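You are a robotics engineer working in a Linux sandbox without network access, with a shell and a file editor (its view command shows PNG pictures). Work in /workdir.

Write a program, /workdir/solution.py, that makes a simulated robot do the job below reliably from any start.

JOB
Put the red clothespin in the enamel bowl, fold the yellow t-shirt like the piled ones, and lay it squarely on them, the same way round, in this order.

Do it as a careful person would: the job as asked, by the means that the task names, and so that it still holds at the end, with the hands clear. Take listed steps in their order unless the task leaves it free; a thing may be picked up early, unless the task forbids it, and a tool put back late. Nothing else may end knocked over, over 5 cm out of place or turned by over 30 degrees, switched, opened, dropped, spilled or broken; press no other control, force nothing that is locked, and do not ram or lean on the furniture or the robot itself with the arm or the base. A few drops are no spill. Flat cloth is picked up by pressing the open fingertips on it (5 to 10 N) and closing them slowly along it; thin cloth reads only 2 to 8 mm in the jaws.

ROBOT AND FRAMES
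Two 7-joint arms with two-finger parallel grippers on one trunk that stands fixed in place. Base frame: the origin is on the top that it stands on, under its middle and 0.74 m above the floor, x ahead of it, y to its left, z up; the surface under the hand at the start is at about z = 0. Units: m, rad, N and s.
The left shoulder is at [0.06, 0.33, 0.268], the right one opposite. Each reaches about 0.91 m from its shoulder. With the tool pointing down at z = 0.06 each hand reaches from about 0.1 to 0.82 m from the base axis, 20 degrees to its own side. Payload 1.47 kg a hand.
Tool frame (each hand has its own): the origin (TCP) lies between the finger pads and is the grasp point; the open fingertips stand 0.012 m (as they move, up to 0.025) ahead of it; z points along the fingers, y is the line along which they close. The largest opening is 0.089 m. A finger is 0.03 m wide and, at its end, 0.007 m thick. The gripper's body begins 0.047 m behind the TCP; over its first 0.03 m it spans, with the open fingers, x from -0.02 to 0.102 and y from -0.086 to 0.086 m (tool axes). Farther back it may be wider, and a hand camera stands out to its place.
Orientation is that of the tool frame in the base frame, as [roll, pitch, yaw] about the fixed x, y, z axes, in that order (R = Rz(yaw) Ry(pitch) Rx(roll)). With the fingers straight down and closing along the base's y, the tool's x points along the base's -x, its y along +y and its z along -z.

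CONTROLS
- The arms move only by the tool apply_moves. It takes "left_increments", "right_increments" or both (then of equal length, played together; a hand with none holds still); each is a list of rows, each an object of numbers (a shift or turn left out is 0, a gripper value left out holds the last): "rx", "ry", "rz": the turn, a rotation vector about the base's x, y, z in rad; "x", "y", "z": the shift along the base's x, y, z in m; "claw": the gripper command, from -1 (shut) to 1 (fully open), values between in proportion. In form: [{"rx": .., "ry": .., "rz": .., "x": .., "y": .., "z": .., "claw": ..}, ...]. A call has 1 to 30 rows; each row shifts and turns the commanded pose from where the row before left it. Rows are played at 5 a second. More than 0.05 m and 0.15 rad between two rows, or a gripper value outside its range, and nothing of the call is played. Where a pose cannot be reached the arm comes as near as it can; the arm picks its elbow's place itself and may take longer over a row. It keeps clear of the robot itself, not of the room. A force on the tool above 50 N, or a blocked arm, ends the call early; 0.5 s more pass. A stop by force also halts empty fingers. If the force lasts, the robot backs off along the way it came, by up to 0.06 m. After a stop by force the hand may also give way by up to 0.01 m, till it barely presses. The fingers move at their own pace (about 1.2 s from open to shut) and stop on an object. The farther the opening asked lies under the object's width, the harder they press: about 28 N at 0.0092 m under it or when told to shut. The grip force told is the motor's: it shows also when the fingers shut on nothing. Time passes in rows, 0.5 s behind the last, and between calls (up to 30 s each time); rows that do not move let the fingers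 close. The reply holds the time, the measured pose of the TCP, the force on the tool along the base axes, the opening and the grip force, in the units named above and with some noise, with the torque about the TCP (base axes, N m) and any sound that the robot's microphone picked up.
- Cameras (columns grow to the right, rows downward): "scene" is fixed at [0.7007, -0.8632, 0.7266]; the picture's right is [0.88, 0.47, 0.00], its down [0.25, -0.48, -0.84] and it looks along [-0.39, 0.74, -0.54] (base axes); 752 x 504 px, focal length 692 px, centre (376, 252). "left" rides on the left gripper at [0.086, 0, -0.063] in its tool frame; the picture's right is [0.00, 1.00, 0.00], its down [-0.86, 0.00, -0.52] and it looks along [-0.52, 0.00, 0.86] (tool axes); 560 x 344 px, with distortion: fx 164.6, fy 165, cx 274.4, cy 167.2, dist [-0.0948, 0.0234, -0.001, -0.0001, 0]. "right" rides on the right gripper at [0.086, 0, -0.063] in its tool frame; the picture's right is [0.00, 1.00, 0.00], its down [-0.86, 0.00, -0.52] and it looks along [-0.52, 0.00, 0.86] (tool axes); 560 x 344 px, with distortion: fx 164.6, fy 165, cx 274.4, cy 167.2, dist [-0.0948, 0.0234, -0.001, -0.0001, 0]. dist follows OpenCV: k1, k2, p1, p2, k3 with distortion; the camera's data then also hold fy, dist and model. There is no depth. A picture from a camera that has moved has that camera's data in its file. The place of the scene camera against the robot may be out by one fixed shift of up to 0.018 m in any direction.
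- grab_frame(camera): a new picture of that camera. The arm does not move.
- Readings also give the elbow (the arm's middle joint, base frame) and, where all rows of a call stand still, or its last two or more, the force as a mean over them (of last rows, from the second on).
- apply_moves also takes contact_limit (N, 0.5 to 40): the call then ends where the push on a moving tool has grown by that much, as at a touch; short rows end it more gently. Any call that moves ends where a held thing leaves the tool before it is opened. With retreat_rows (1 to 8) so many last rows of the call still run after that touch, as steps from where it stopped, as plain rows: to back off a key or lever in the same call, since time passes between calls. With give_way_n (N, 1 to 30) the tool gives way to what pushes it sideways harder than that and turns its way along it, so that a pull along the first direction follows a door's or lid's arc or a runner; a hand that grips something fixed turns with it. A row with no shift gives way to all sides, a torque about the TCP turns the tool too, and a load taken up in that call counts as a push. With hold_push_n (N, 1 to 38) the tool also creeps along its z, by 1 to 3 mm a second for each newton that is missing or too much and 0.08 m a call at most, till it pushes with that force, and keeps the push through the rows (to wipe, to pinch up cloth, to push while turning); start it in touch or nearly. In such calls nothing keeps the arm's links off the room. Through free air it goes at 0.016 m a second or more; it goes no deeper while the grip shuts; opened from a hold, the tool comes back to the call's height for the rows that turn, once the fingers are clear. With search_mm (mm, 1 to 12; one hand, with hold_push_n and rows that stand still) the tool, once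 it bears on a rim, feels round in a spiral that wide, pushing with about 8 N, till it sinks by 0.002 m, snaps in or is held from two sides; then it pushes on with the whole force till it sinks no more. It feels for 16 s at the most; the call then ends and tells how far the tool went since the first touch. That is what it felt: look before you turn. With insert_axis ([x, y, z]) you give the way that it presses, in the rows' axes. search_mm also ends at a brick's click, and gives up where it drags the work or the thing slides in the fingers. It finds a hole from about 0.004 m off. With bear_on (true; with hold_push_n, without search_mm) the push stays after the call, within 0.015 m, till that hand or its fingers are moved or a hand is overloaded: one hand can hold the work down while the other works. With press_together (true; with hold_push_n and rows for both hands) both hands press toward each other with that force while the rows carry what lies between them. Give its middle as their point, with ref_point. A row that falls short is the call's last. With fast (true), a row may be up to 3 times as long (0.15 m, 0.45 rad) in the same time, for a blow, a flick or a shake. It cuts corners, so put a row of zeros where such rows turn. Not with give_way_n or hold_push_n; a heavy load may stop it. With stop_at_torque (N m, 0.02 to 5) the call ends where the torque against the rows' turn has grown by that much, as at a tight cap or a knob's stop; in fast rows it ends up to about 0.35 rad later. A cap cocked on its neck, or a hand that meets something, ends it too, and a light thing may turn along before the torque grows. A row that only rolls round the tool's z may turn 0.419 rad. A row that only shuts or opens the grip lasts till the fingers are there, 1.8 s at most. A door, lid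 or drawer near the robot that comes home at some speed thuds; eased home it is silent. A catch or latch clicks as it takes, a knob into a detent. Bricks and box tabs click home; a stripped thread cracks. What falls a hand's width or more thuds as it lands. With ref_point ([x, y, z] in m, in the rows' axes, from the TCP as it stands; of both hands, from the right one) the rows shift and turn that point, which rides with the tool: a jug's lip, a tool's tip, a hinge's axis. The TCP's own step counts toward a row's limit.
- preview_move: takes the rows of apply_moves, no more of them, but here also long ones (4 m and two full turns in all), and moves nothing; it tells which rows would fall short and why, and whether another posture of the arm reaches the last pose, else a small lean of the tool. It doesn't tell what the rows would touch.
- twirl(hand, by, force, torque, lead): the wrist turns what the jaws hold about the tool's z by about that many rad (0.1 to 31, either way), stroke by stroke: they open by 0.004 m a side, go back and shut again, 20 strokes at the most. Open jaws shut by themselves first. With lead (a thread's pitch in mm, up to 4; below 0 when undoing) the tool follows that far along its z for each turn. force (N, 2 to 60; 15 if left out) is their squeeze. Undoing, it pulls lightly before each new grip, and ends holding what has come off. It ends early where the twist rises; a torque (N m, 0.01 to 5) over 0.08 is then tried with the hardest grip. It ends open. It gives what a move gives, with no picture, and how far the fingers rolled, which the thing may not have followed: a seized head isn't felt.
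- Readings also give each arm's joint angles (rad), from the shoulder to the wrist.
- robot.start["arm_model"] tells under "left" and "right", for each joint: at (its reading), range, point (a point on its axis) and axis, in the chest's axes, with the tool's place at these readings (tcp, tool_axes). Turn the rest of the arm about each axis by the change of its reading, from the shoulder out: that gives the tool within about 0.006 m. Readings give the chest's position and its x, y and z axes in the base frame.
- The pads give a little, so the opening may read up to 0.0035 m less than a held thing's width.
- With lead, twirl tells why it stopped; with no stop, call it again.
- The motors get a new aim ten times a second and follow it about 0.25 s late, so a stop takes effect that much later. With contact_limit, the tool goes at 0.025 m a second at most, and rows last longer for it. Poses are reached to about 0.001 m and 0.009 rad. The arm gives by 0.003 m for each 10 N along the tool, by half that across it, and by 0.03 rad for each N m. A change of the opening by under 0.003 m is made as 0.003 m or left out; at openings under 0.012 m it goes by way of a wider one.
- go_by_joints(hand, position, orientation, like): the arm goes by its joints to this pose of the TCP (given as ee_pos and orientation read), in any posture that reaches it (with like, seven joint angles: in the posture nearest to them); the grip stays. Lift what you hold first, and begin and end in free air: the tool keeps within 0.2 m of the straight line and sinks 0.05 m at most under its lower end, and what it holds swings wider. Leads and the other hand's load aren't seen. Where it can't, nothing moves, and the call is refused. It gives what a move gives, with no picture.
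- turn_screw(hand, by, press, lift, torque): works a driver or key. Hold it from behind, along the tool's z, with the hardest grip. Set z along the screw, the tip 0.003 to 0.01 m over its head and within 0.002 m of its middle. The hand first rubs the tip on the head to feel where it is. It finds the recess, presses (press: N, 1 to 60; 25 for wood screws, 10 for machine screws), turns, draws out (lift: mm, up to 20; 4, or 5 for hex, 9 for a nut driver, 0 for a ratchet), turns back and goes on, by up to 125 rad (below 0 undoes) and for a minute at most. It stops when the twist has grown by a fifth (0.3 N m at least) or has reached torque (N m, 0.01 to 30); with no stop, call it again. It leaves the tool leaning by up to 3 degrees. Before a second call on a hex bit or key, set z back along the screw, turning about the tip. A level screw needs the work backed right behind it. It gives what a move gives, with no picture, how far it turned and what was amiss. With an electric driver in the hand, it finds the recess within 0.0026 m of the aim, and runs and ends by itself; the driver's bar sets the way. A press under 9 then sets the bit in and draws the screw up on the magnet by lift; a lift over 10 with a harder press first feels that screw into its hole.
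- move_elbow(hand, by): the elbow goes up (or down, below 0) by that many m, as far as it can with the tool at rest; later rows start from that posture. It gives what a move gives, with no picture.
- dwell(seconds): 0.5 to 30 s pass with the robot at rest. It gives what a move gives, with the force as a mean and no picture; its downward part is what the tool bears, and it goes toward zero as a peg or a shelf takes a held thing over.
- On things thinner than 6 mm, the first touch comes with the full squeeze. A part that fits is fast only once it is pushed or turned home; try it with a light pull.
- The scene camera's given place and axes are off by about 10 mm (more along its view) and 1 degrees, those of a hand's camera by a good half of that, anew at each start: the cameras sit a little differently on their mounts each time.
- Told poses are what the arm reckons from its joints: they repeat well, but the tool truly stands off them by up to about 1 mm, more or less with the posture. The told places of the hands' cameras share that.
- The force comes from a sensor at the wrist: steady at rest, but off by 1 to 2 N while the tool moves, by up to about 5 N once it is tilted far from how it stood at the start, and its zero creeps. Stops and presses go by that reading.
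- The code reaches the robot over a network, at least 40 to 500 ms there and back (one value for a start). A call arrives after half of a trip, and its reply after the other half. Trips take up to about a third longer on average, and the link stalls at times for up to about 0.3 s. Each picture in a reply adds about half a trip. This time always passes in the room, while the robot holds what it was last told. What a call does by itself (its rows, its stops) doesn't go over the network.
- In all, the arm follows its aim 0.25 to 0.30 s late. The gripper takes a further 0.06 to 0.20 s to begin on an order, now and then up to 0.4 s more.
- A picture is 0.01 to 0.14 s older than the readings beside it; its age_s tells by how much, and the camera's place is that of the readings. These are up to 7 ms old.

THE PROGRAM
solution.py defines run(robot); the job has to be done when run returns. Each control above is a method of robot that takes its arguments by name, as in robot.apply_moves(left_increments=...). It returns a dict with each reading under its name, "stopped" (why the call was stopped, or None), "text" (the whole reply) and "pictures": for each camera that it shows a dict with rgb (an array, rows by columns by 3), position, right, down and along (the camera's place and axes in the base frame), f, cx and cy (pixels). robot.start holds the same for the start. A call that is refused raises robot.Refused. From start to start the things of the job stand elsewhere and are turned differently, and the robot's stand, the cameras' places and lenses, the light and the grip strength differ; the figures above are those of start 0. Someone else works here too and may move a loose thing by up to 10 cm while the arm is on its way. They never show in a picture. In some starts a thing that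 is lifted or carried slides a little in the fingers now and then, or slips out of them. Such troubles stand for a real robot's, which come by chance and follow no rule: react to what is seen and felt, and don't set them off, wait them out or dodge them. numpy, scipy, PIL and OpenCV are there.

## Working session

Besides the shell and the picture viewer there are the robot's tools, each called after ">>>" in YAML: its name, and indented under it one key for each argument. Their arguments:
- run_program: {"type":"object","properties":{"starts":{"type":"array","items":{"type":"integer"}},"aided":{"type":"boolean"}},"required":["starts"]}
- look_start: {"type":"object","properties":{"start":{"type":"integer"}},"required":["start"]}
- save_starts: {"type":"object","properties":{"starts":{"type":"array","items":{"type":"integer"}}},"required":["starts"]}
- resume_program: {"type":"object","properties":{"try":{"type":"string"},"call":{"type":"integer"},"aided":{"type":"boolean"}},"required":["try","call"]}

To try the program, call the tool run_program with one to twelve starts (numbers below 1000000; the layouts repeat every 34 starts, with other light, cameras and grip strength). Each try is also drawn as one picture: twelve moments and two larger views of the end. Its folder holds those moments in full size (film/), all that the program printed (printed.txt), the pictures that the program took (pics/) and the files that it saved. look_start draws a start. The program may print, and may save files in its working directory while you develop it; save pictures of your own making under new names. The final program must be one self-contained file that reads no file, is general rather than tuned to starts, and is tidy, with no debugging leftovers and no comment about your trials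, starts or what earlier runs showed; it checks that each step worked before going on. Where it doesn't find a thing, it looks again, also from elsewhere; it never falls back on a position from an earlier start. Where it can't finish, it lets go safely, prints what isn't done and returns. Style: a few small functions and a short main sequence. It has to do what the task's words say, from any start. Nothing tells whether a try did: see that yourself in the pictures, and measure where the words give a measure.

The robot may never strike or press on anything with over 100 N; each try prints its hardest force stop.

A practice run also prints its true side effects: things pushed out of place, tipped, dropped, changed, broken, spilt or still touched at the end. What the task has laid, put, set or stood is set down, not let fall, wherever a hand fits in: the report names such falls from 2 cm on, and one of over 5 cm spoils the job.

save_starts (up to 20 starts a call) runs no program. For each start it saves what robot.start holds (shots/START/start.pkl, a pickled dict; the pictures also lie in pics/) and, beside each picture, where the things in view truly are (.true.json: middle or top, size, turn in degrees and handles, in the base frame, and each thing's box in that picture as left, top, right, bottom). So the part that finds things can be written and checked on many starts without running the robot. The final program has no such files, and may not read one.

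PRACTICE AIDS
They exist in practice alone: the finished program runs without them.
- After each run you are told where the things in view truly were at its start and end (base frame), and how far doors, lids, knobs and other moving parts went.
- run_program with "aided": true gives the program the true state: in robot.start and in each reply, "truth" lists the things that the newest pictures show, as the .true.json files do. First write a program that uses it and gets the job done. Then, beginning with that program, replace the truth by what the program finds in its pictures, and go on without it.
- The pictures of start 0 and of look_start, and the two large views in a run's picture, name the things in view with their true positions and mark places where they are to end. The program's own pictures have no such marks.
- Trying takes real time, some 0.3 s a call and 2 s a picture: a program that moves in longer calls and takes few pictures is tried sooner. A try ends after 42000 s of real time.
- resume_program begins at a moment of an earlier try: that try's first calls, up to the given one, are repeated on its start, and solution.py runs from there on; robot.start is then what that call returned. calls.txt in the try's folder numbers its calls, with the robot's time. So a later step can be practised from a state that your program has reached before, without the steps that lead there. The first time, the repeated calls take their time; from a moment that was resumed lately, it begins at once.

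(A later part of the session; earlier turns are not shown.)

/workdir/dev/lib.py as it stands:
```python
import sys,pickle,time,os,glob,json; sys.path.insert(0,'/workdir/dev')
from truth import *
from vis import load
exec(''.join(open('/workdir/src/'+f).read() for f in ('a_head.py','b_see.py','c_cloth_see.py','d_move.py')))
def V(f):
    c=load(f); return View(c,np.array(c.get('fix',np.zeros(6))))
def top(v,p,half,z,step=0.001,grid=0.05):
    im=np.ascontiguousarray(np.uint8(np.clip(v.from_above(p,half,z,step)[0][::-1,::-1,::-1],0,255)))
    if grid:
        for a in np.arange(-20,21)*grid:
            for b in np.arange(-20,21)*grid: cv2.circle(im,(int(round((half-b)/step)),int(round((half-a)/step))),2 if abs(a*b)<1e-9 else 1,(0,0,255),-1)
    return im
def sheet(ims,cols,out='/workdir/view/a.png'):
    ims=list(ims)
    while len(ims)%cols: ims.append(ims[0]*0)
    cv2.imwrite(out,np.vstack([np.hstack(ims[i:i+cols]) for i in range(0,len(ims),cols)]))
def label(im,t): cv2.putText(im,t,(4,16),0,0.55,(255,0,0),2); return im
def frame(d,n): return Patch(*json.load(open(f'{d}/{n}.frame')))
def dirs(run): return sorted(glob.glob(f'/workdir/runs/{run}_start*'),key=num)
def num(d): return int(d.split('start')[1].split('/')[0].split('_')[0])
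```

View /workdir/view/a.png

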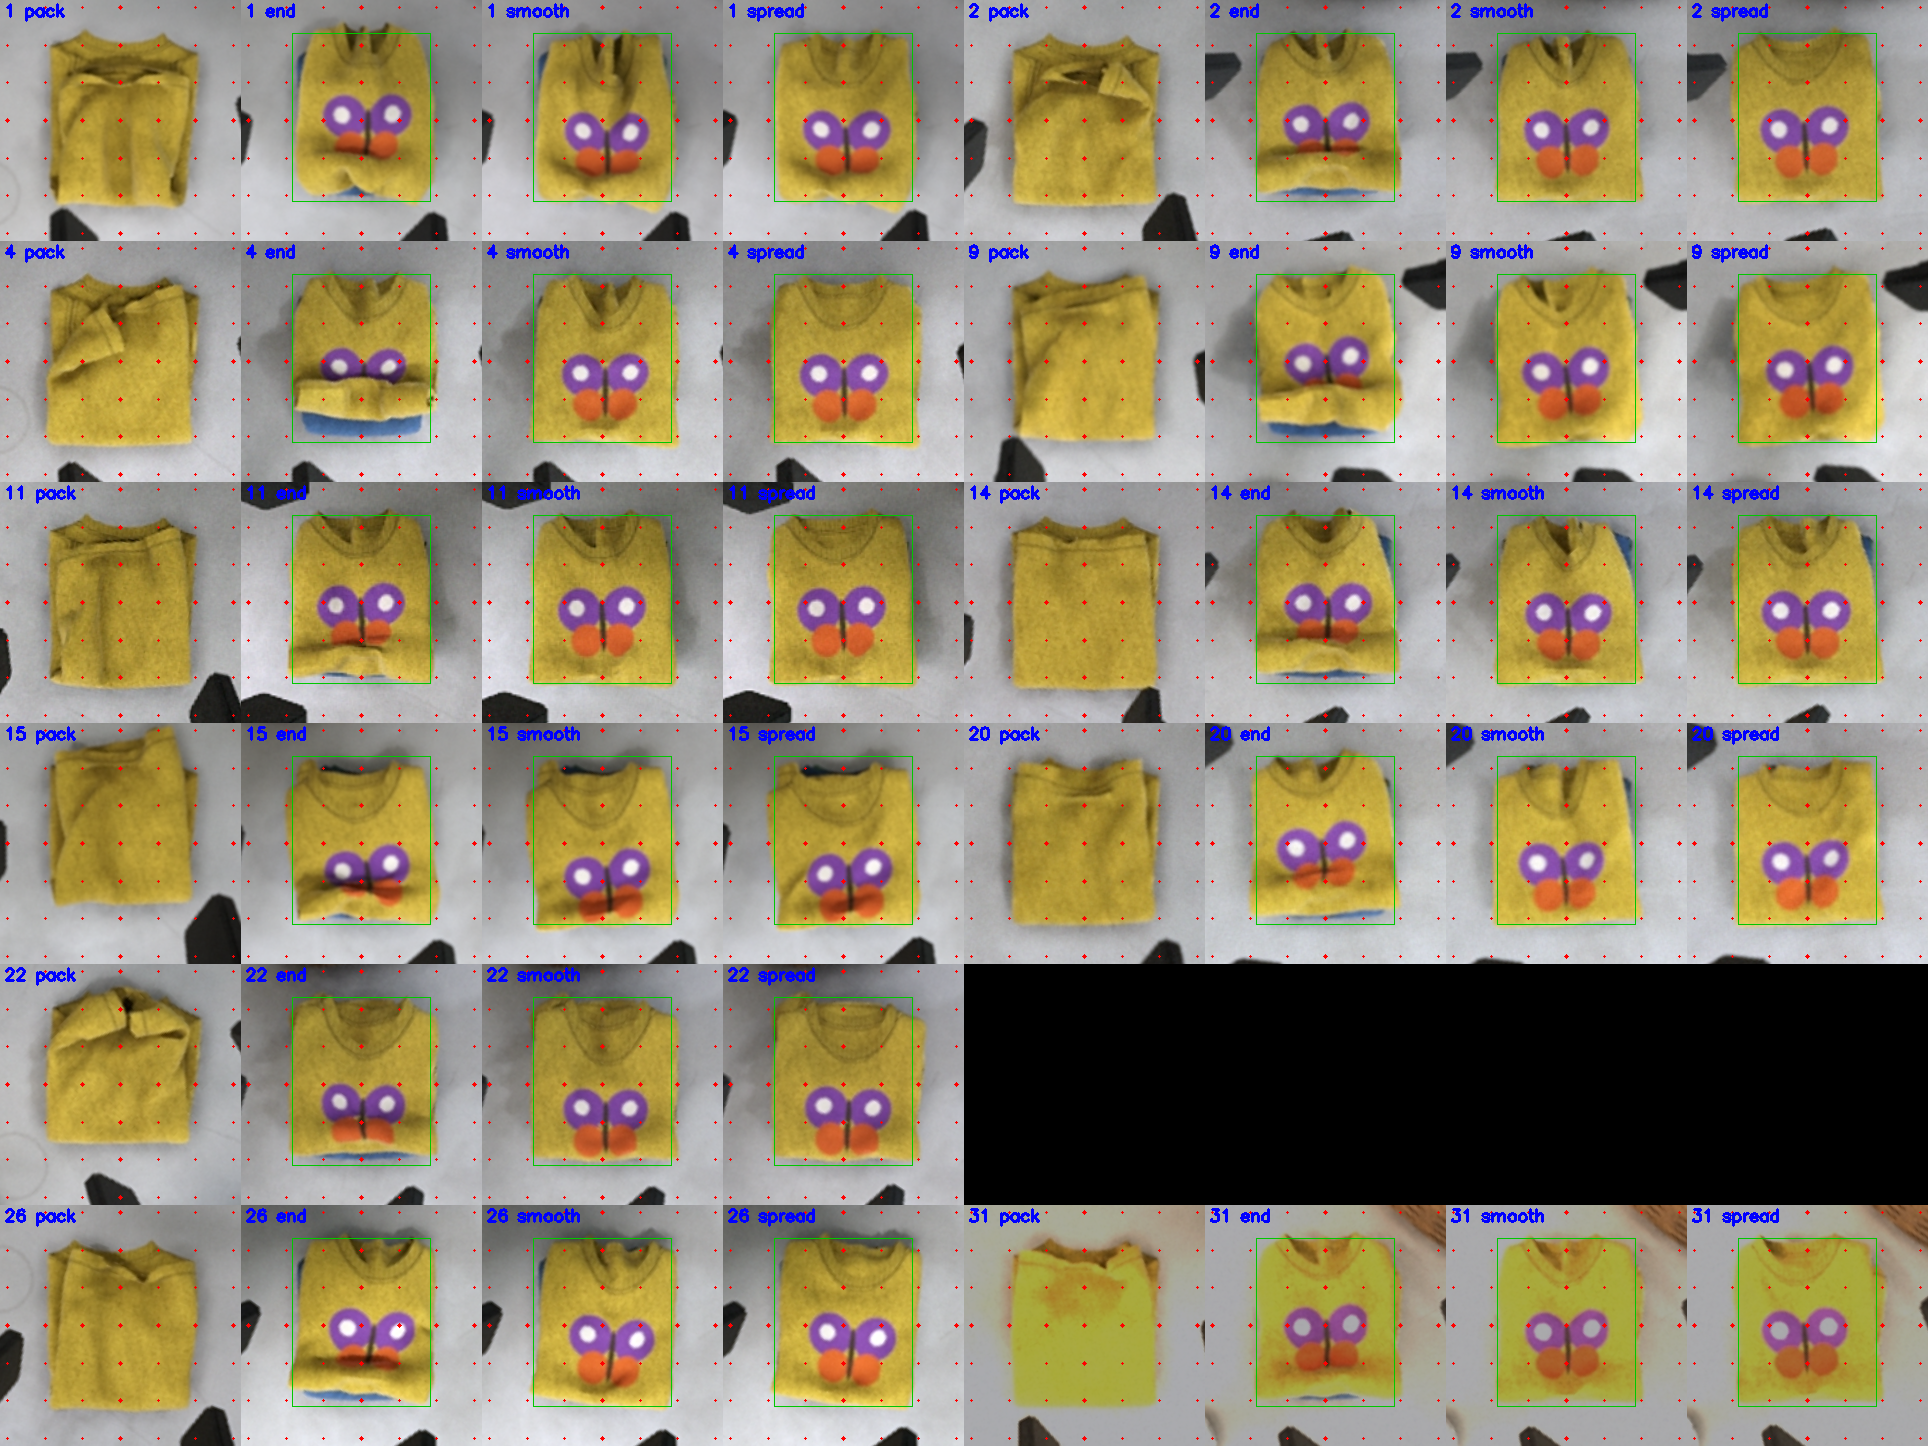

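```bash
cd /workdir && cat dev/stage.py && cat src/c_cloth_see.py src/b_see.py && N=330 python3 dev/stage.py 017 6 strip:strip2:0.006:0.26:0.22 && cp view/a.png view/b.png; N=450 python3 dev/stage.py 017 4 spread:pile:0.054:0.15
```

```text
exec(open('/workdir/dev/lib.py').read())
# usage: stage.py RUN cols tag:frame:z:half[:along] ...
run,cols=sys.argv[1],int(sys.argv[2]); ims=[]
only=[int(x) for x in os.environ.get('ONLY','').split()]
for d in dirs(run):
    if only and num(d) not in only: continue
    for spec in sys.argv[3:]:
        a=spec.split(':'); tag,fr,z,half=a[0],a[1],float(a[2]),float(a[3]); n=int(os.environ.get('N',300))
        if not os.path.exists(f'{d}/{tag}.png') or not os.path.exists(f'{d}/{fr}.frame'): ims.append(np.zeros((n+1,n+1,3),np.uint8)); continue
        F=frame(d,fr); F=Patch(*F.at(float(a[4]) if len(a)>4 else 0)[:2],F.yaw)
        im=top(V(f'{d}/{tag}.png'),F,half,z,2*half/n)[:n+1,:n+1]
        if fr=='pile':
            k=n/(2*half); cv2.rectangle(im,(int(n/2-0.092*k),int(n/2-0.116*k)),(int(n/2+0.092*k),int(n/2+0.108*k)),(0,200,0),1)
        ims.append(label(np.ascontiguousarray(im),f'{num(d)} {tag}'))
sheet(ims,cols)
def cloth_edge(view):
    """Pixels along the edge of the largest yellow thing, where it borders on the bare table."""
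    rgb = cv2.resize(view.rgb, None, fx=3, fy=3, interpolation=cv2.INTER_CUBIC)
    parts = blobs(coloured(rgb, "yellow"), 5000)
    if not parts:
        return np.zeros((0, 2))
    yellowness = rgb[..., :2].min(-1) - rgb[..., 2]
    near = cv2.dilate(np.uint8(parts[0]), np.ones((9, 9))) > 0
    cloth = np.uint8(near & (yellowness > 0.5 * np.median(yellowness[parts[0]])))
    edge = max(cv2.findContours(cloth, cv2.RETR_EXTERNAL, cv2.CHAIN_APPROX_NONE)[0], key=len)[::5, 0]
    darkest = cv2.erode(rgb.max(-1), np.ones((15, 15)), borderValue=0)[edge[:, 1], edge[:, 0]]
    return (edge[darkest > 70] - 1) / 3


def off_outline(points, stage):
    """How far points, given in the shirt's own axes, lie inside its outline at this stage."""
    outline = OUTLINES[stage]
    offset, run = points[:, None] - outline, np.roll(outline, -1, 0) - outline
    share = np.clip((offset * run).sum(-1) / ((run ** 2).sum(-1) + 1e-12), 0, 1)
    distance = np.linalg.norm(offset - share[..., None] * run, axis=-1).min(1)
    inside = [cv2.pointPolygonTest(outline, tuple(p), False) >= 0 for p in points.tolist()]
    return np.where(inside, distance, -distance)


def find_shirt(view, stages, yaws):
    """The shirt (its place is where the middle of the spread hem would be) and its stage, or two Nones."""
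    points = view.on_level(cloth_edge(view)[::3], 0.003)
    if len(points) < 40:
        return None, None

    def fitted(stage, yaw):
        def misfit(p):
            return off_outline(Patch(*p).local(points), stage)

        middle = (OUTLINES[stage].min(0) + OUTLINES[stage].max(0)) / 2
        corners = np.percentile(Patch(0, 0, yaw).local(points), [0, 100], axis=0)
        guess = np.r_[Patch(0, 0, yaw).at(*corners.mean(0) - middle)[:2], yaw]
        fit = least_squares(misfit, guess, loss="soft_l1", f_scale=0.005, max_nfev=40)
        return np.mean(np.abs(fit.fun) < 0.012) - fit.cost, Patch(*fit.x[:2], wrapped(fit.x[2])), stage

    share, shirt, stage = max(fitted(stage, yaw) for stage in stages for yaw in yaws)
    find_shirt.share = share #DEV
    return (shirt, stage) if share > 0.55 else (None, None)


def lies_at(view, shirt, stage, leeway):
    """Whether the cloth's edge near the camera follows the shirt's outline at this place."""
    points = view.on_level(cloth_edge(view), 0.004)
    points = points[np.linalg.norm(points - view.place[:2], axis=1) < 0.25]
    lies_at.share = np.mean(np.abs(off_outline(shirt.local(points), stage)) < leeway) #DEV
    return len(points) > 20 and np.mean(np.abs(off_outline(shirt.local(points), stage)) < leeway) > 0.6


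def fit_shirt_and_camera(views, shirt):
    """The shirt's place and the error of the camera's mount that make all views agree."""
    edges = [cloth_edge(view) for view in views]

    def misfit(p):
        parts = [p[3:] * [1, 1, 1, 0.5, 0.5, 0.5] * 0.5]
        for view, edge in zip(views, edges):
            view.correct(p[3:])
            parts.append(off_outline(Patch(*p[:3]).local(view.on_level(edge, 0.002)), SPREAD))
        return np.concatenate(parts)

    fit = least_squares(misfit, np.r_[shirt[:3], np.zeros(6)], loss="soft_l1", f_scale=0.003, max_nfev=20)
    fit = least_squares(misfit, fit.x, loss="cauchy", f_scale=0.002, max_nfev=20)
    fit_shirt_and_camera.res = fit.fun #DEV
    return Patch(*fit.x[:3]), fit.x[3:]


def cloth_points(view, near, z):
    """The places that the yellow shirt, with its print, covers round a patch."""
    rgb, points = view.from_above(near, 0.4, z)
    parts = blobs(coloured(rgb, "yellow"), 1000)
    if not parts:
        return None
    outlines = cv2.findContours(np.uint8(parts[0]), cv2.RETR_EXTERNAL, cv2.CHAIN_APPROX_NONE)[0]
    return points[cv2.fillPoly(np.uint8(parts[0]), outlines, 1) > 0]


def box_round(points, yaw):
    """The rectangle that these points fill, turned as nearly as can be to yaw."""
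    def box(angle):
        low, high = np.percentile(Patch(0, 0, angle).local(points), [2, 98], axis=0)
        return Patch(*Patch(0, 0, angle).at(*(low + high) / 2)[:2], angle, *(high - low) / 0.96)
    return min(map(box, yaw + np.radians(np.arange(-45, 45, 0.5))), key=lambda b: b.length * b.width)


def collar_marks(view, patch, z):
    """How much dark seam shows near the middle of each side: ahead, left, behind and right."""
    rgb, points = view.from_above(patch, 0.14, z, 0.001)
    light = cv2.GaussianBlur(np.log(rgb.sum(-1) + 1), (0, 0), 2)
    seams = cv2.morphologyEx(light, cv2.MORPH_BLACKHAT, np.ones((21, 21)))
    marks = []
    for side in range(4):
        along, across = np.moveaxis(patch._replace(yaw=patch.yaw + side * PI / 2).local(points), -1, 0)
        inset = (patch.length, patch.width)[side % 2] / 2 - along
        marks.append(seams[(inset > 0.02) & (inset < 0.07) & (np.abs(across) < 0.035)].mean())
    return np.array(marks)


def find_pile(view):
    """The blue shirt on top of the pile, its yaw toward the collar, or None."""
    rgb, points = view.from_above(TABLE, TABLE_HALF + 0.1, PILE_EDGE)
    for blob in blobs(coloured(rgb, "blue"), 5000):
        pile = box_round(points[blob], 0.0)
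        if 0.028 < pile.length * pile.width < 0.056 and blob.sum() * 0.002 ** 2 > 0.85 * pile.length * pile.width:
            find_pile.m = collar_marks(view, pile, PILE_EDGE) #DEV
            return box_round(points[blob], pile.yaw + collar_marks(view, pile, PILE_EDGE).argmax() * PI / 2)
    return None


# ---------------------------------------------------------------------------------- seeing

class View:
    """A picture, balanced to the grey of the table, with its camera."""

    def __init__(self, picture, mount_error=np.zeros(6)):
        rgb = picture["rgb"].astype(np.float32)
        grey = (np.ptp(rgb, axis=2) < 0.25 * rgb.max(2)) & (rgb.max(2) > 80)
        self.rgb = rgb * (170 / np.median(rgb[grey], axis=0)) if grey.sum() > 2000 else rgb
        self.lens = np.array([[picture["f"], 0, picture["cx"]],
                              [0, picture.get("fy", picture["f"]), picture["cy"]], [0, 0, 1.0]])
        self.dist = np.array(picture.get("dist", np.zeros(5)), float)
        self.told = (np.array(picture["position"]),
                     np.array([picture[k] for k in ("right", "down", "along")]).T)
        self.correct(mount_error)

    def correct(self, mount_error):
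        place, axes = self.told
        self.place, self.axes = place + axes @ mount_error[:3], axes @ turn(mount_error[3:], 1)

    def on_level(self, pixels, z):
        """Where the pixels' rays meet the level z, as rows of (x, y)."""
        flat = cv2.undistortPoints(np.float64(pixels).reshape(-1, 1, 2), self.lens, self.dist)[:, 0]
        rays = np.c_[flat, np.ones(len(flat))] @ self.axes.T
        reach = (z - self.place[2]) / np.minimum(rays[:, 2:], -1e-3)
        return self.place[:2] + reach * rays[:, :2]

    def from_above(self, patch, half, z, step=0.002):
        """The level z round a patch as a square picture (rows run along it), and its grid."""
        ticks = np.arange(-half, half + step / 2, step)
        grid = np.stack(np.meshgrid(ticks, ticks, indexing="ij"), -1)
        points = patch.at(z=z) + grid @ turn(UP, patch.yaw)[:, :2].T
        x, y, depth = np.moveaxis((points - self.place) @ self.axes, -1, 0)
        x, y = x / np.maximum(depth, 1e-3), y / np.maximum(depth, 1e-3)
        r2 = np.minimum(x * x + y * y, 20)
        bulge = 1 + self.dist[0] * r2 + self.dist[1] * r2 ** 2
        column, row = (np.float32(v * bulge * k[i] + k[2]) for i, (v, k) in enumerate(zip((x, y), self.lens)))
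        return cv2.remap(self.rgb, column, row, cv2.INTER_LINEAR), points[..., :2]


def coloured(rgb, name):
    """Which pixels have this colour."""
    hue_from, hue_to, saturation, value = {
        "red": (-22, 12, 0.33, 45), "yellow": (40, 66, 0.45, 60),
        "green": (100, 150, 0.5, 35), "blue": (195, 240, 0.3, 55)}[name]
    h, s, v = np.moveaxis(cv2.cvtColor(np.float32(rgb), cv2.COLOR_RGB2HSV), -1, 0)
    return ((h - hue_from) % 360 < hue_to - hue_from) & (s > saturation) & (v > value)


def blobs(mask, least=12):
    """The connected parts of a mask, largest first."""
    count, labels, stats, _ = cv2.connectedComponentsWithStats(np.uint8(mask))
    order = 1 + np.argsort(-stats[1:, cv2.CC_STAT_AREA])
    return [labels == i for i in order[:20] if stats[i, cv2.CC_STAT_AREA] >= least]


def spread_of(points):
    """The patch that has the middle and the spread of these points; its yaw is the long way."""
    variances, axes = np.linalg.eigh(np.cov(points.T))
    return Patch(*points.mean(0), bearing(axes[:, 1]), *np.sqrt(12 * np.abs(variances[::-1])))


TABLE = Patch(0.4, -0.1, 0.0)
TABLE_HALF = 0.76


def find_pin(view):
    """The red clothespin, or None."""
    rgb, points = view.from_above(TABLE, TABLE_HALF, 0.012)
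    red = cv2.morphologyEx(np.uint8(coloured(rgb, "red")), cv2.MORPH_CLOSE, np.ones((3, 3)))
    for blob in blobs(red, 100):
        pin = spread_of(points[blob])
        if 0.06 < pin.length < 0.125 and 0.008 < pin.width < min(0.045, 0.6 * pin.length):
            return pin
    return None


def find_bowl(view):
    """The bowl, known by its blue rim, or None.  Its yaw is that of the green pin in it."""
    rgb, points = view.from_above(TABLE, TABLE_HALF, BOWL_HEIGHT)
    blueness = (rgb[..., 2] - rgb[..., :2].mean(-1)) / (rgb.mean(-1) + 40)
    line = np.clip(cv2.morphologyEx(blueness, cv2.MORPH_TOPHAT, np.ones((9, 9))), 0, 0.2)
    radius = np.hypot(*np.mgrid[-44:45, -44:45]) * 0.002
    rim = np.abs(radius - BOWL_RADIUS) < 0.003
    beside = np.abs(np.abs(radius - BOWL_RADIUS) - 0.012) < 0.003
    score = cv2.filter2D(line, -1, rim / rim.sum() - beside / beside.sum(), borderType=cv2.BORDER_CONSTANT)
    middle = points[np.unravel_index(score.argmax(), score.shape)]
    x, y = np.moveaxis(points - middle, -1, 0)
    on_rim = (np.abs(np.hypot(x, y) - BOWL_RADIUS) < 0.004) & (line > 0.04)
    find_bowl.score = score.max(), len(np.unique(np.arctan2(y[on_rim], x[on_rim]) // (PI / 18))) #DEV
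    if score.max() < 0.035 or len(np.unique(np.arctan2(y[on_rim], x[on_rim]) // (PI / 18))) < 12:
        return None
    green = coloured(rgb, "green") & (np.hypot(x, y) < BOWL_RADIUS)
    return Patch(*middle, spread_of(points[green]).yaw if green.sum() > 30 else 0.0)
```

View /workdir/view/a.png

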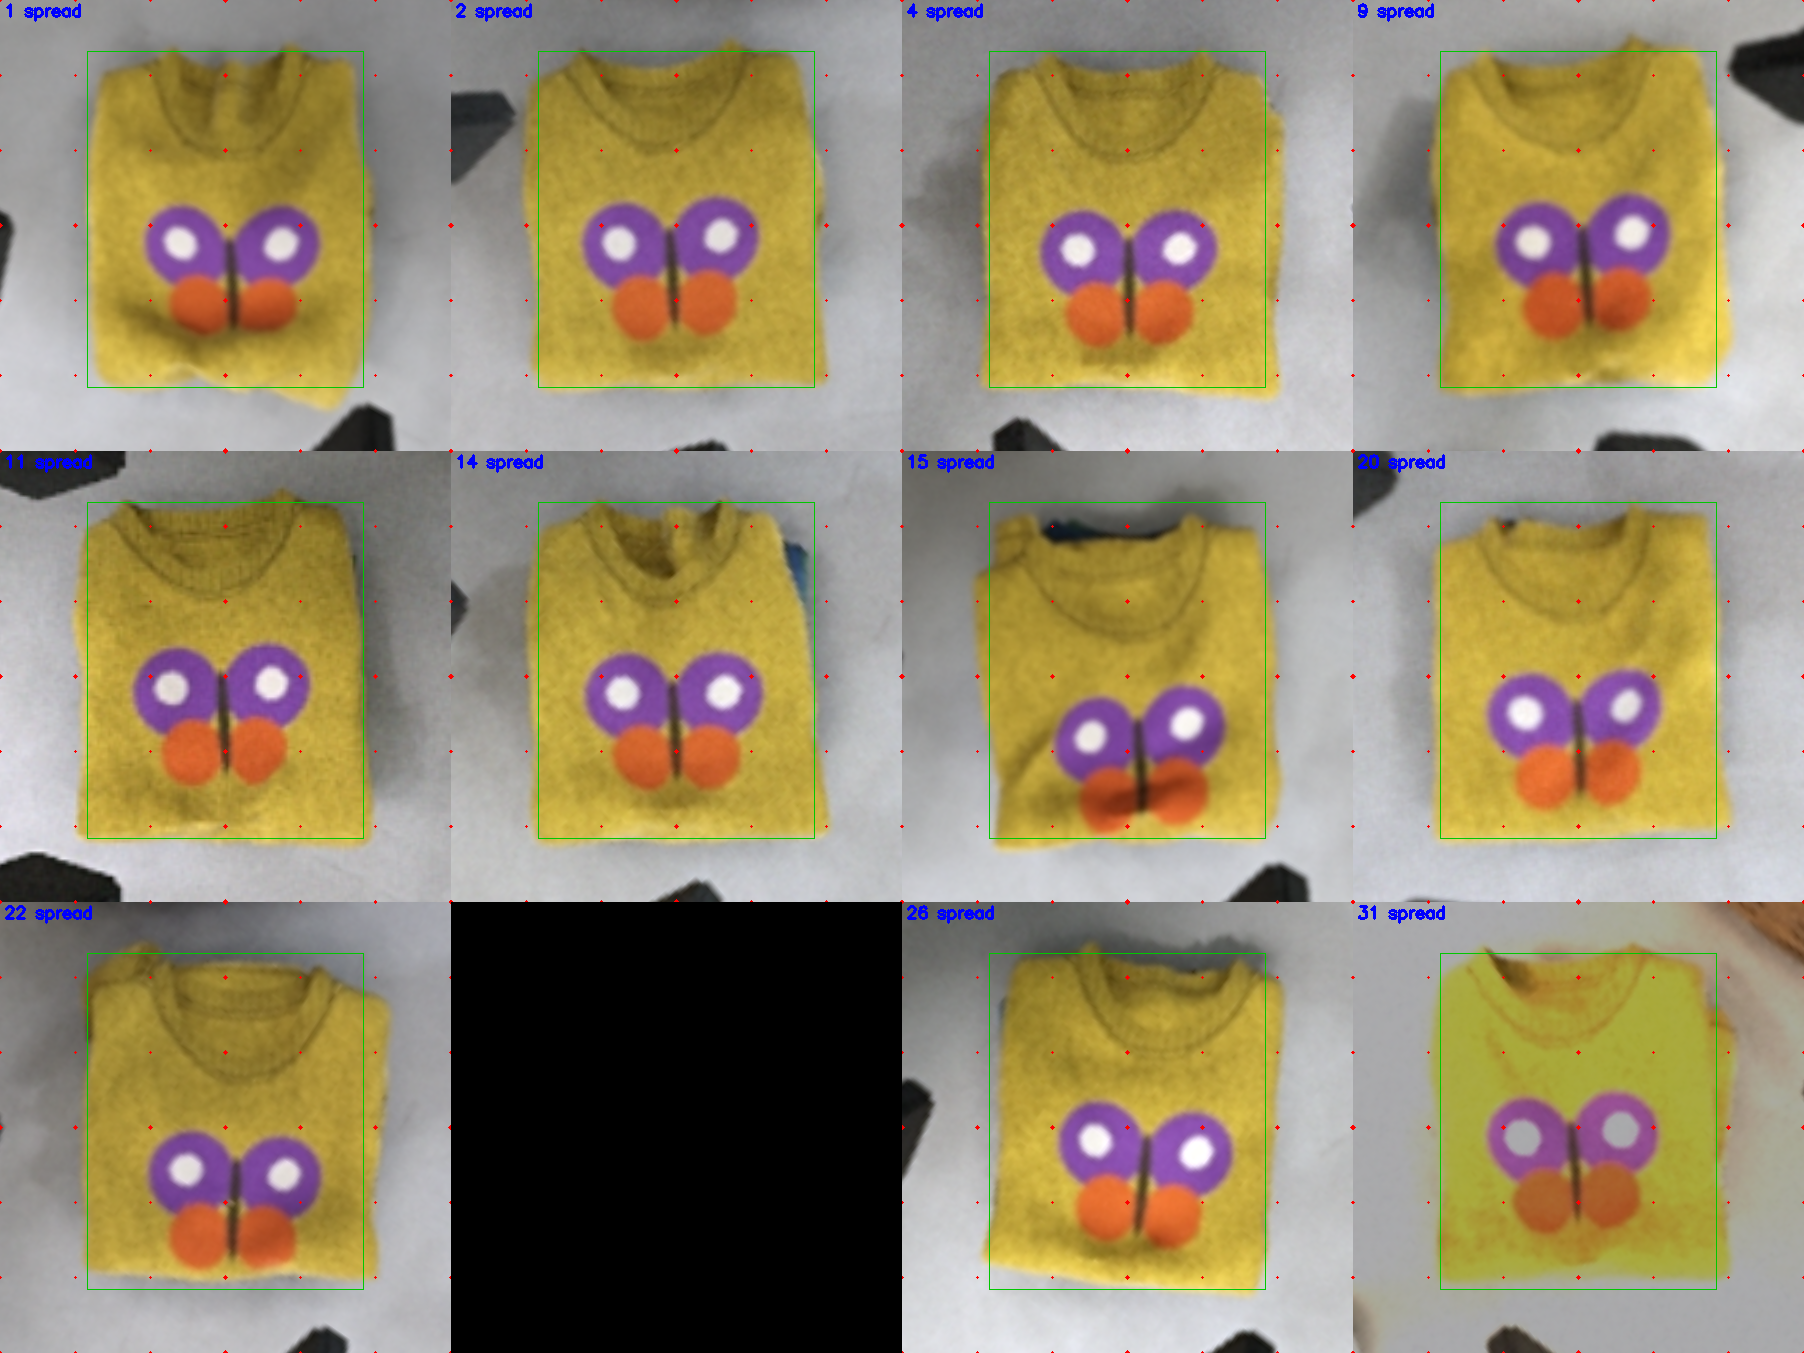

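View /workdir/view/b.png

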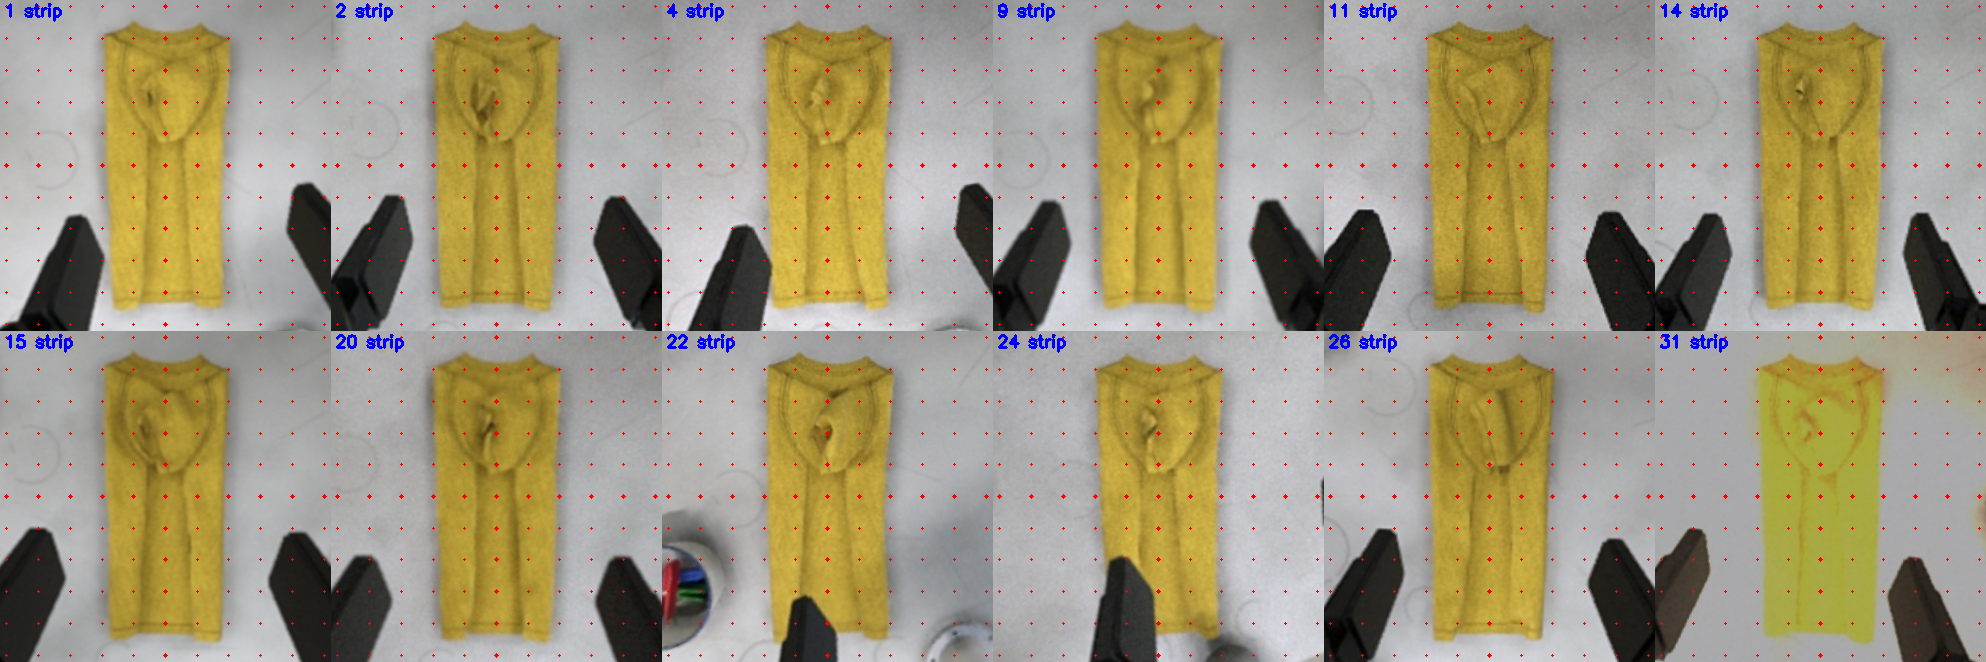

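```bash
cd /workdir && cat dev/lib.py dev/mont.py; ls runs/017_start31/ | head -80 | tr '\n' ' '; python3 - <<'E'
import cv2,glob,numpy as np,re
ims=[]
for k in [1,2,4,9,11,14,15,20,22,26,31]:
    im=cv2.imread(f'/workdir/runs/017_start{k}/low.png')[20:300,100:460]
    im=cv2.resize(im,None,fx=1.35,fy=1.35,interpolation=cv2.INTER_CUBIC); cv2.putText(im,str(k),(5,20),0,0.7,(255,0,0),2); ims.append(im)
ims.append(np.zeros_like(ims[0]))
cv2.imwrite('/workdir/view/a.png',np.vstack([np.hstack(ims[i:i+4]) for i in (0,4,8)]))
E
```

```text
import sys,pickle,time,os,glob,json; sys.path.insert(0,'/workdir/dev')
from truth import *
from vis import load
exec(''.join(open('/workdir/src/'+f).read() for f in ('a_head.py','b_see.py','c_cloth_see.py','d_move.py')))
def V(f):
    c=load(f); return View(c,np.array(c.get('fix',np.zeros(6))))
def top(v,p,half,z,step=0.001,grid=0.05):
    im=np.ascontiguousarray(np.uint8(np.clip(v.from_above(p,half,z,step)[0][::-1,::-1,::-1],0,255)))
    if grid:
        for a in np.arange(-20,21)*grid:
            for b in np.arange(-20,21)*grid: cv2.circle(im,(int(round((half-b)/step)),int(round((half-a)/step))),2 if abs(a*b)<1e-9 else 1,(0,0,255),-1)
    return im
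def sheet(ims,cols,out='/workdir/view/a.png'):
    ims=list(ims)
    while len(ims)%cols: ims.append(ims[0]*0)
    cv2.imwrite(out,np.vstack([np.hstack(ims[i:i+cols]) for i in range(0,len(ims),cols)]))
def label(im,t): cv2.putText(im,t,(4,16),0,0.55,(255,0,0),2); return im
def frame(d,n): return Patch(*json.load(open(f'{d}/{n}.frame')))
def dirs(run): return sorted(glob.glob(f'/workdir/runs/{run}_start*'),key=num)
def num(d): return int(d.split('start')[1].split('/')[0].split('_')[0])
import sys, cv2, numpy as np
out=sys.argv[1]; cols=int(sys.argv[2]); W=int(sys.argv[3])
ims=[]
for f in sys.argv[4:]:
    im=cv2.imread(f); h=int(W*0.67)
    sc=min(W/im.shape[1],h/im.shape[0])
    im=cv2.resize(im,None,fx=sc,fy=sc,interpolation=cv2.INTER_CUBIC if sc>1 else cv2.INTER_AREA)
    c=np.zeros((h,W,3),np.uint8); c[:im.shape[0],:im.shape[1]]=im[:h,:W]
    cv2.putText(c,f.split('/')[-1][:-4],(5,18),0,0.55,(0,0,255),2); ims.append(c)
while len(ims)%cols: ims.append(np.zeros_like(ims[0]))
cv2.imwrite(out,np.vstack([np.hstack(ims[i:i+cols]) for i in range(0,len(ims),cols)]))
calls.txt end.frame end.json end.png film film.png hang.json hang.png hend.json hend.png laid.json laid.png log.txt low.json low.png p00.json p00.png p01.json p01.png p02.json p02.png p03.json p03.png p04.json p04.png p05.json p05.png p06.json p06.png p07.json p07.png p08.json p08.png p09.json p09.png p10.json p10.png p12.json p12.png p14.json p14.png p17.json p17.png p20.json p20.png p23.json p23.png pack.frame pack.json pack.png pics pile.frame pile.json pile.png printed.txt s0.frame s0.json s0.png s1.frame s1.json s1.png s2.frame s2.json s2.png s3.frame s3.json s3.png s4.frame s4.json s4.png shirt.frame smooth.frame smooth.json smooth.png solution.py spread.frame spread.json spread.png strip.json strip.png 
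```

View /workdir/view/a.png

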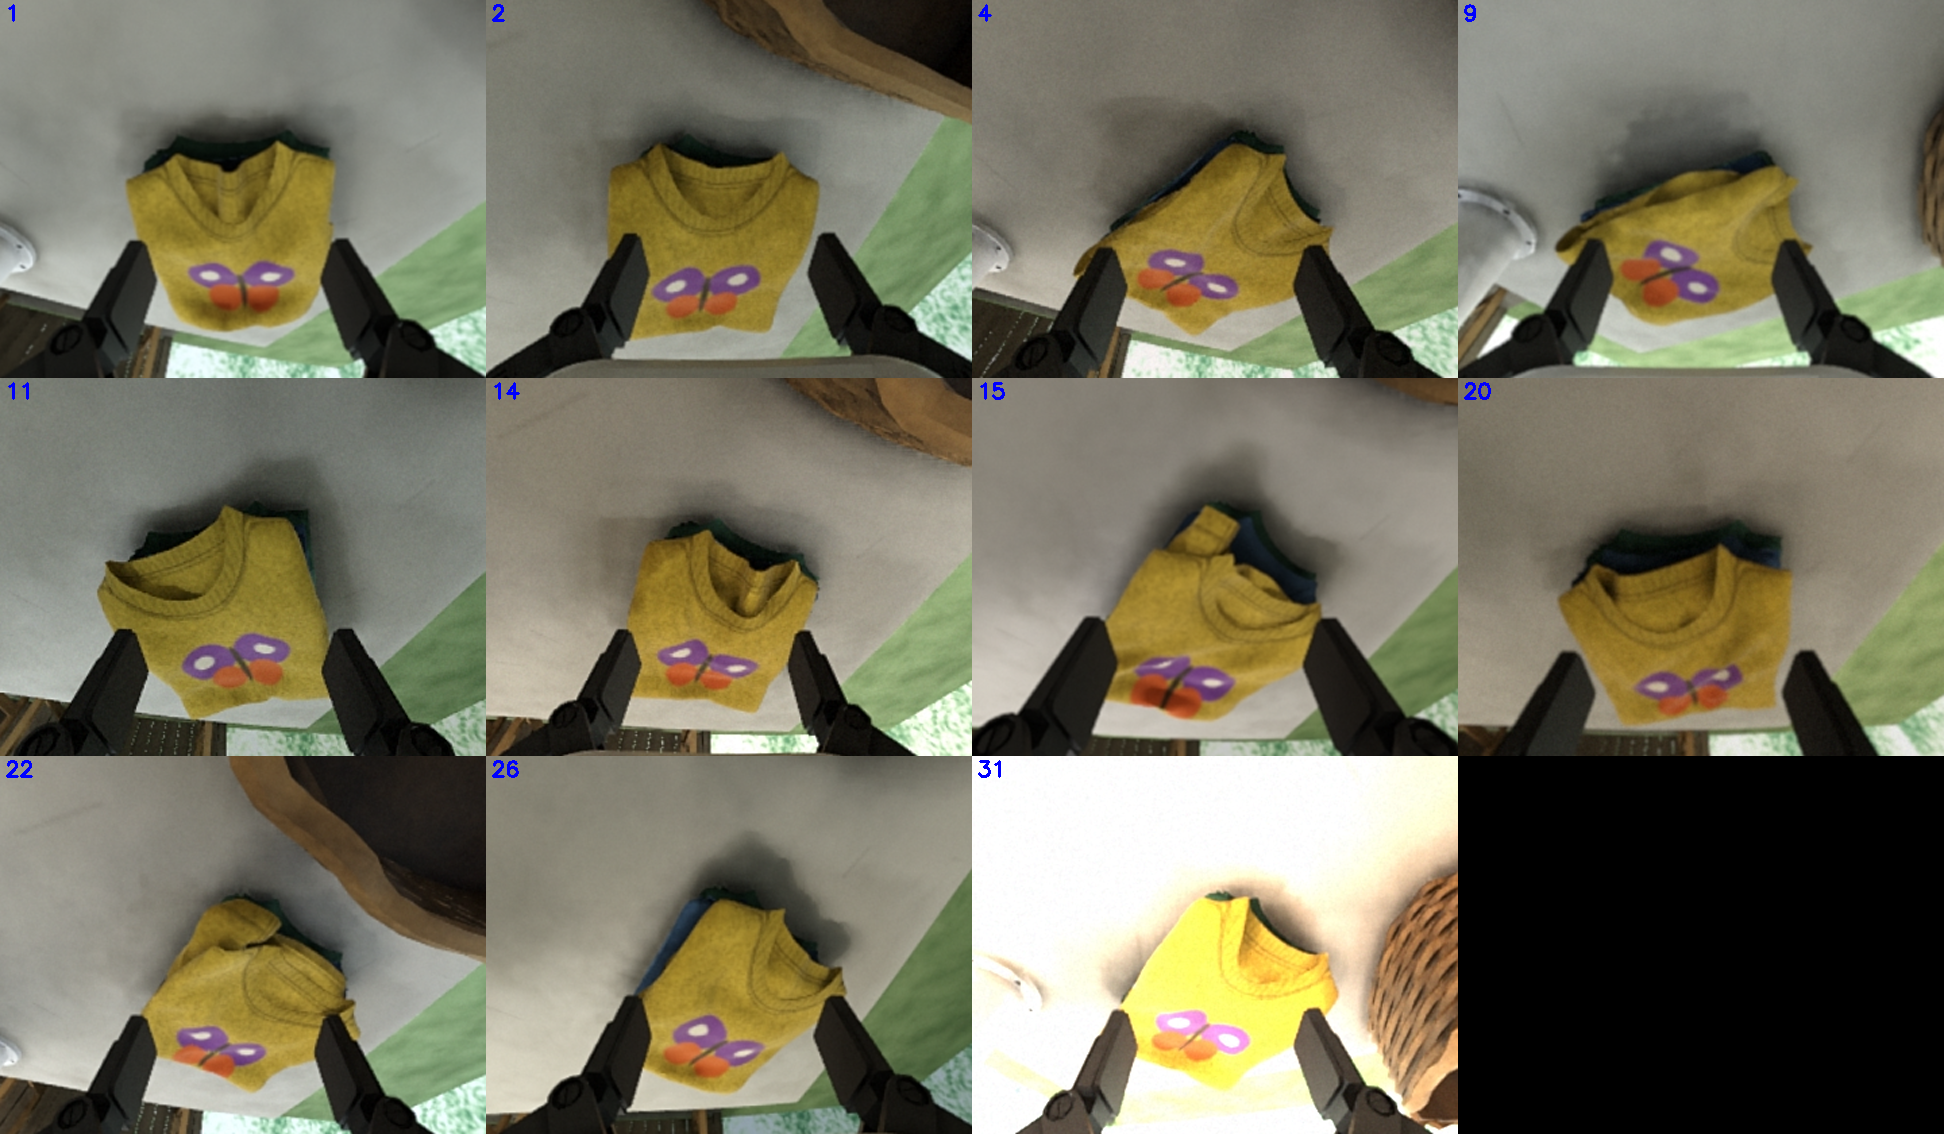

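```bash
cd /workdir && ls runs/017_start9/film; python3 - <<'E'
import cv2,glob,numpy as np,re
print(cv2.imread('/workdir/runs/017_start9/film.png').shape)
for f in sorted(glob.glob('/workdir/runs/017_start9/film/*'))[-3:]: print(f, cv2.imread(f).shape if f.endswith(('png','jpg')) else '')
E
grep -n -B3 -A1 '^still' runs/017_start31/log.txt runs/017_start26/log.txt | grep -E 'pic|still' | cut -c1-120
```

```text
00_0s.png
01_12s.png
02_30s.png
03_45s.png
04_64s.png
05_74s.png
06_92s.png
07_105s.png
08_126s.png
09_147s.png
10_178s.png
11_192s.png
(1000, 1280, 3)
/workdir/runs/017_start9/film/09_147s.png (400, 640, 3)
/workdir/runs/017_start9/film/10_178s.png (400, 640, 3)
/workdir/runs/017_start9/film/11_192s.png (400, 640, 3)
runs/017_start31/log.txt-38-pic p12 right
runs/017_start31/log.txt:39:still 1.0
runs/017_start31/log.txt-51-pic p14 right
runs/017_start31/log.txt:52:still 1.0
runs/017_start31/log.txt-75-pic p17 right
runs/017_start31/log.txt:76:still 1.0
runs/017_start31/log.txt-98-pic p23 right
runs/017_start31/log.txt:99:still 0.65
runs/017_start26/log.txt-41-pic p14 right
runs/017_start26/log.txt:42:still 1.0
runs/017_start26/log.txt-54-pic p16 right
runs/017_start26/log.txt:55:still 1.0
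runs/017_start26/log.txt-68-pic p18 right
runs/017_start26/log.txt:69:still 0.711
runs/017_start26/log.txt-91-pic p24 right
runs/017_start26/log.txt:92:still 0.717
```

View /workdir/runs/017_start9/film.png

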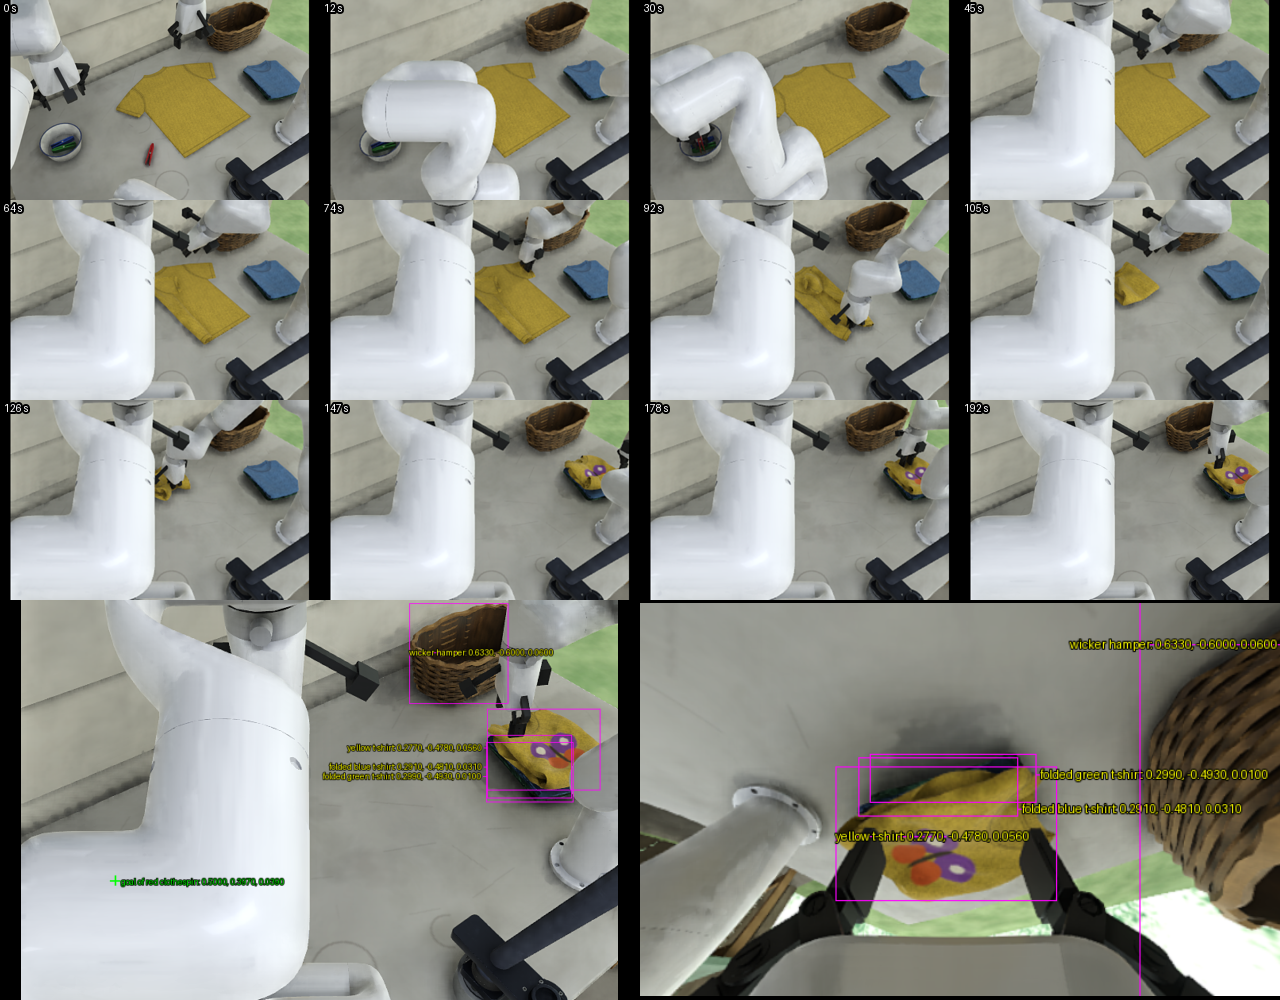

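```bash
cd /workdir && python3 - <<'E'
import cv2,glob,numpy as np,re
ims=[]
for k in [1,2,4,9,11,14,15,20,22,26,31]:
    f=sorted(glob.glob(f'/workdir/runs/017_start{k}/film/*'))[-1]
    im=cv2.imread(f); h=cv2.cvtColor(im,cv2.COLOR_BGR2HSV)
    m=(h[...,0]>18)&(h[...,0]<32)&(h[...,1]>130)&(h[...,2]>80)
    ys,xs=np.nonzero(m)
    if len(xs)<50: ims.append(np.zeros((400,480,3),np.uint8)); continue
    cx,cy=int(np.median(xs)),int(np.median(ys))
    im=cv2.copyMakeBorder(im,100,100,100,100,0)[cy+40:cy+165,cx+25:cx+175]
    im=cv2.resize(im,(480,400),interpolation=cv2.INTER_CUBIC); cv2.putText(im,str(k),(5,20),0,0.7,(255,0,0),2); ims.append(im)
ims.append(np.zeros_like(ims[0]))
cv2.imwrite('/workdir/view/a.png',np.vstack([np.hstack(ims[i:i+4]) for i in (0,4,8)]))
E
```

```text
(no output)
```

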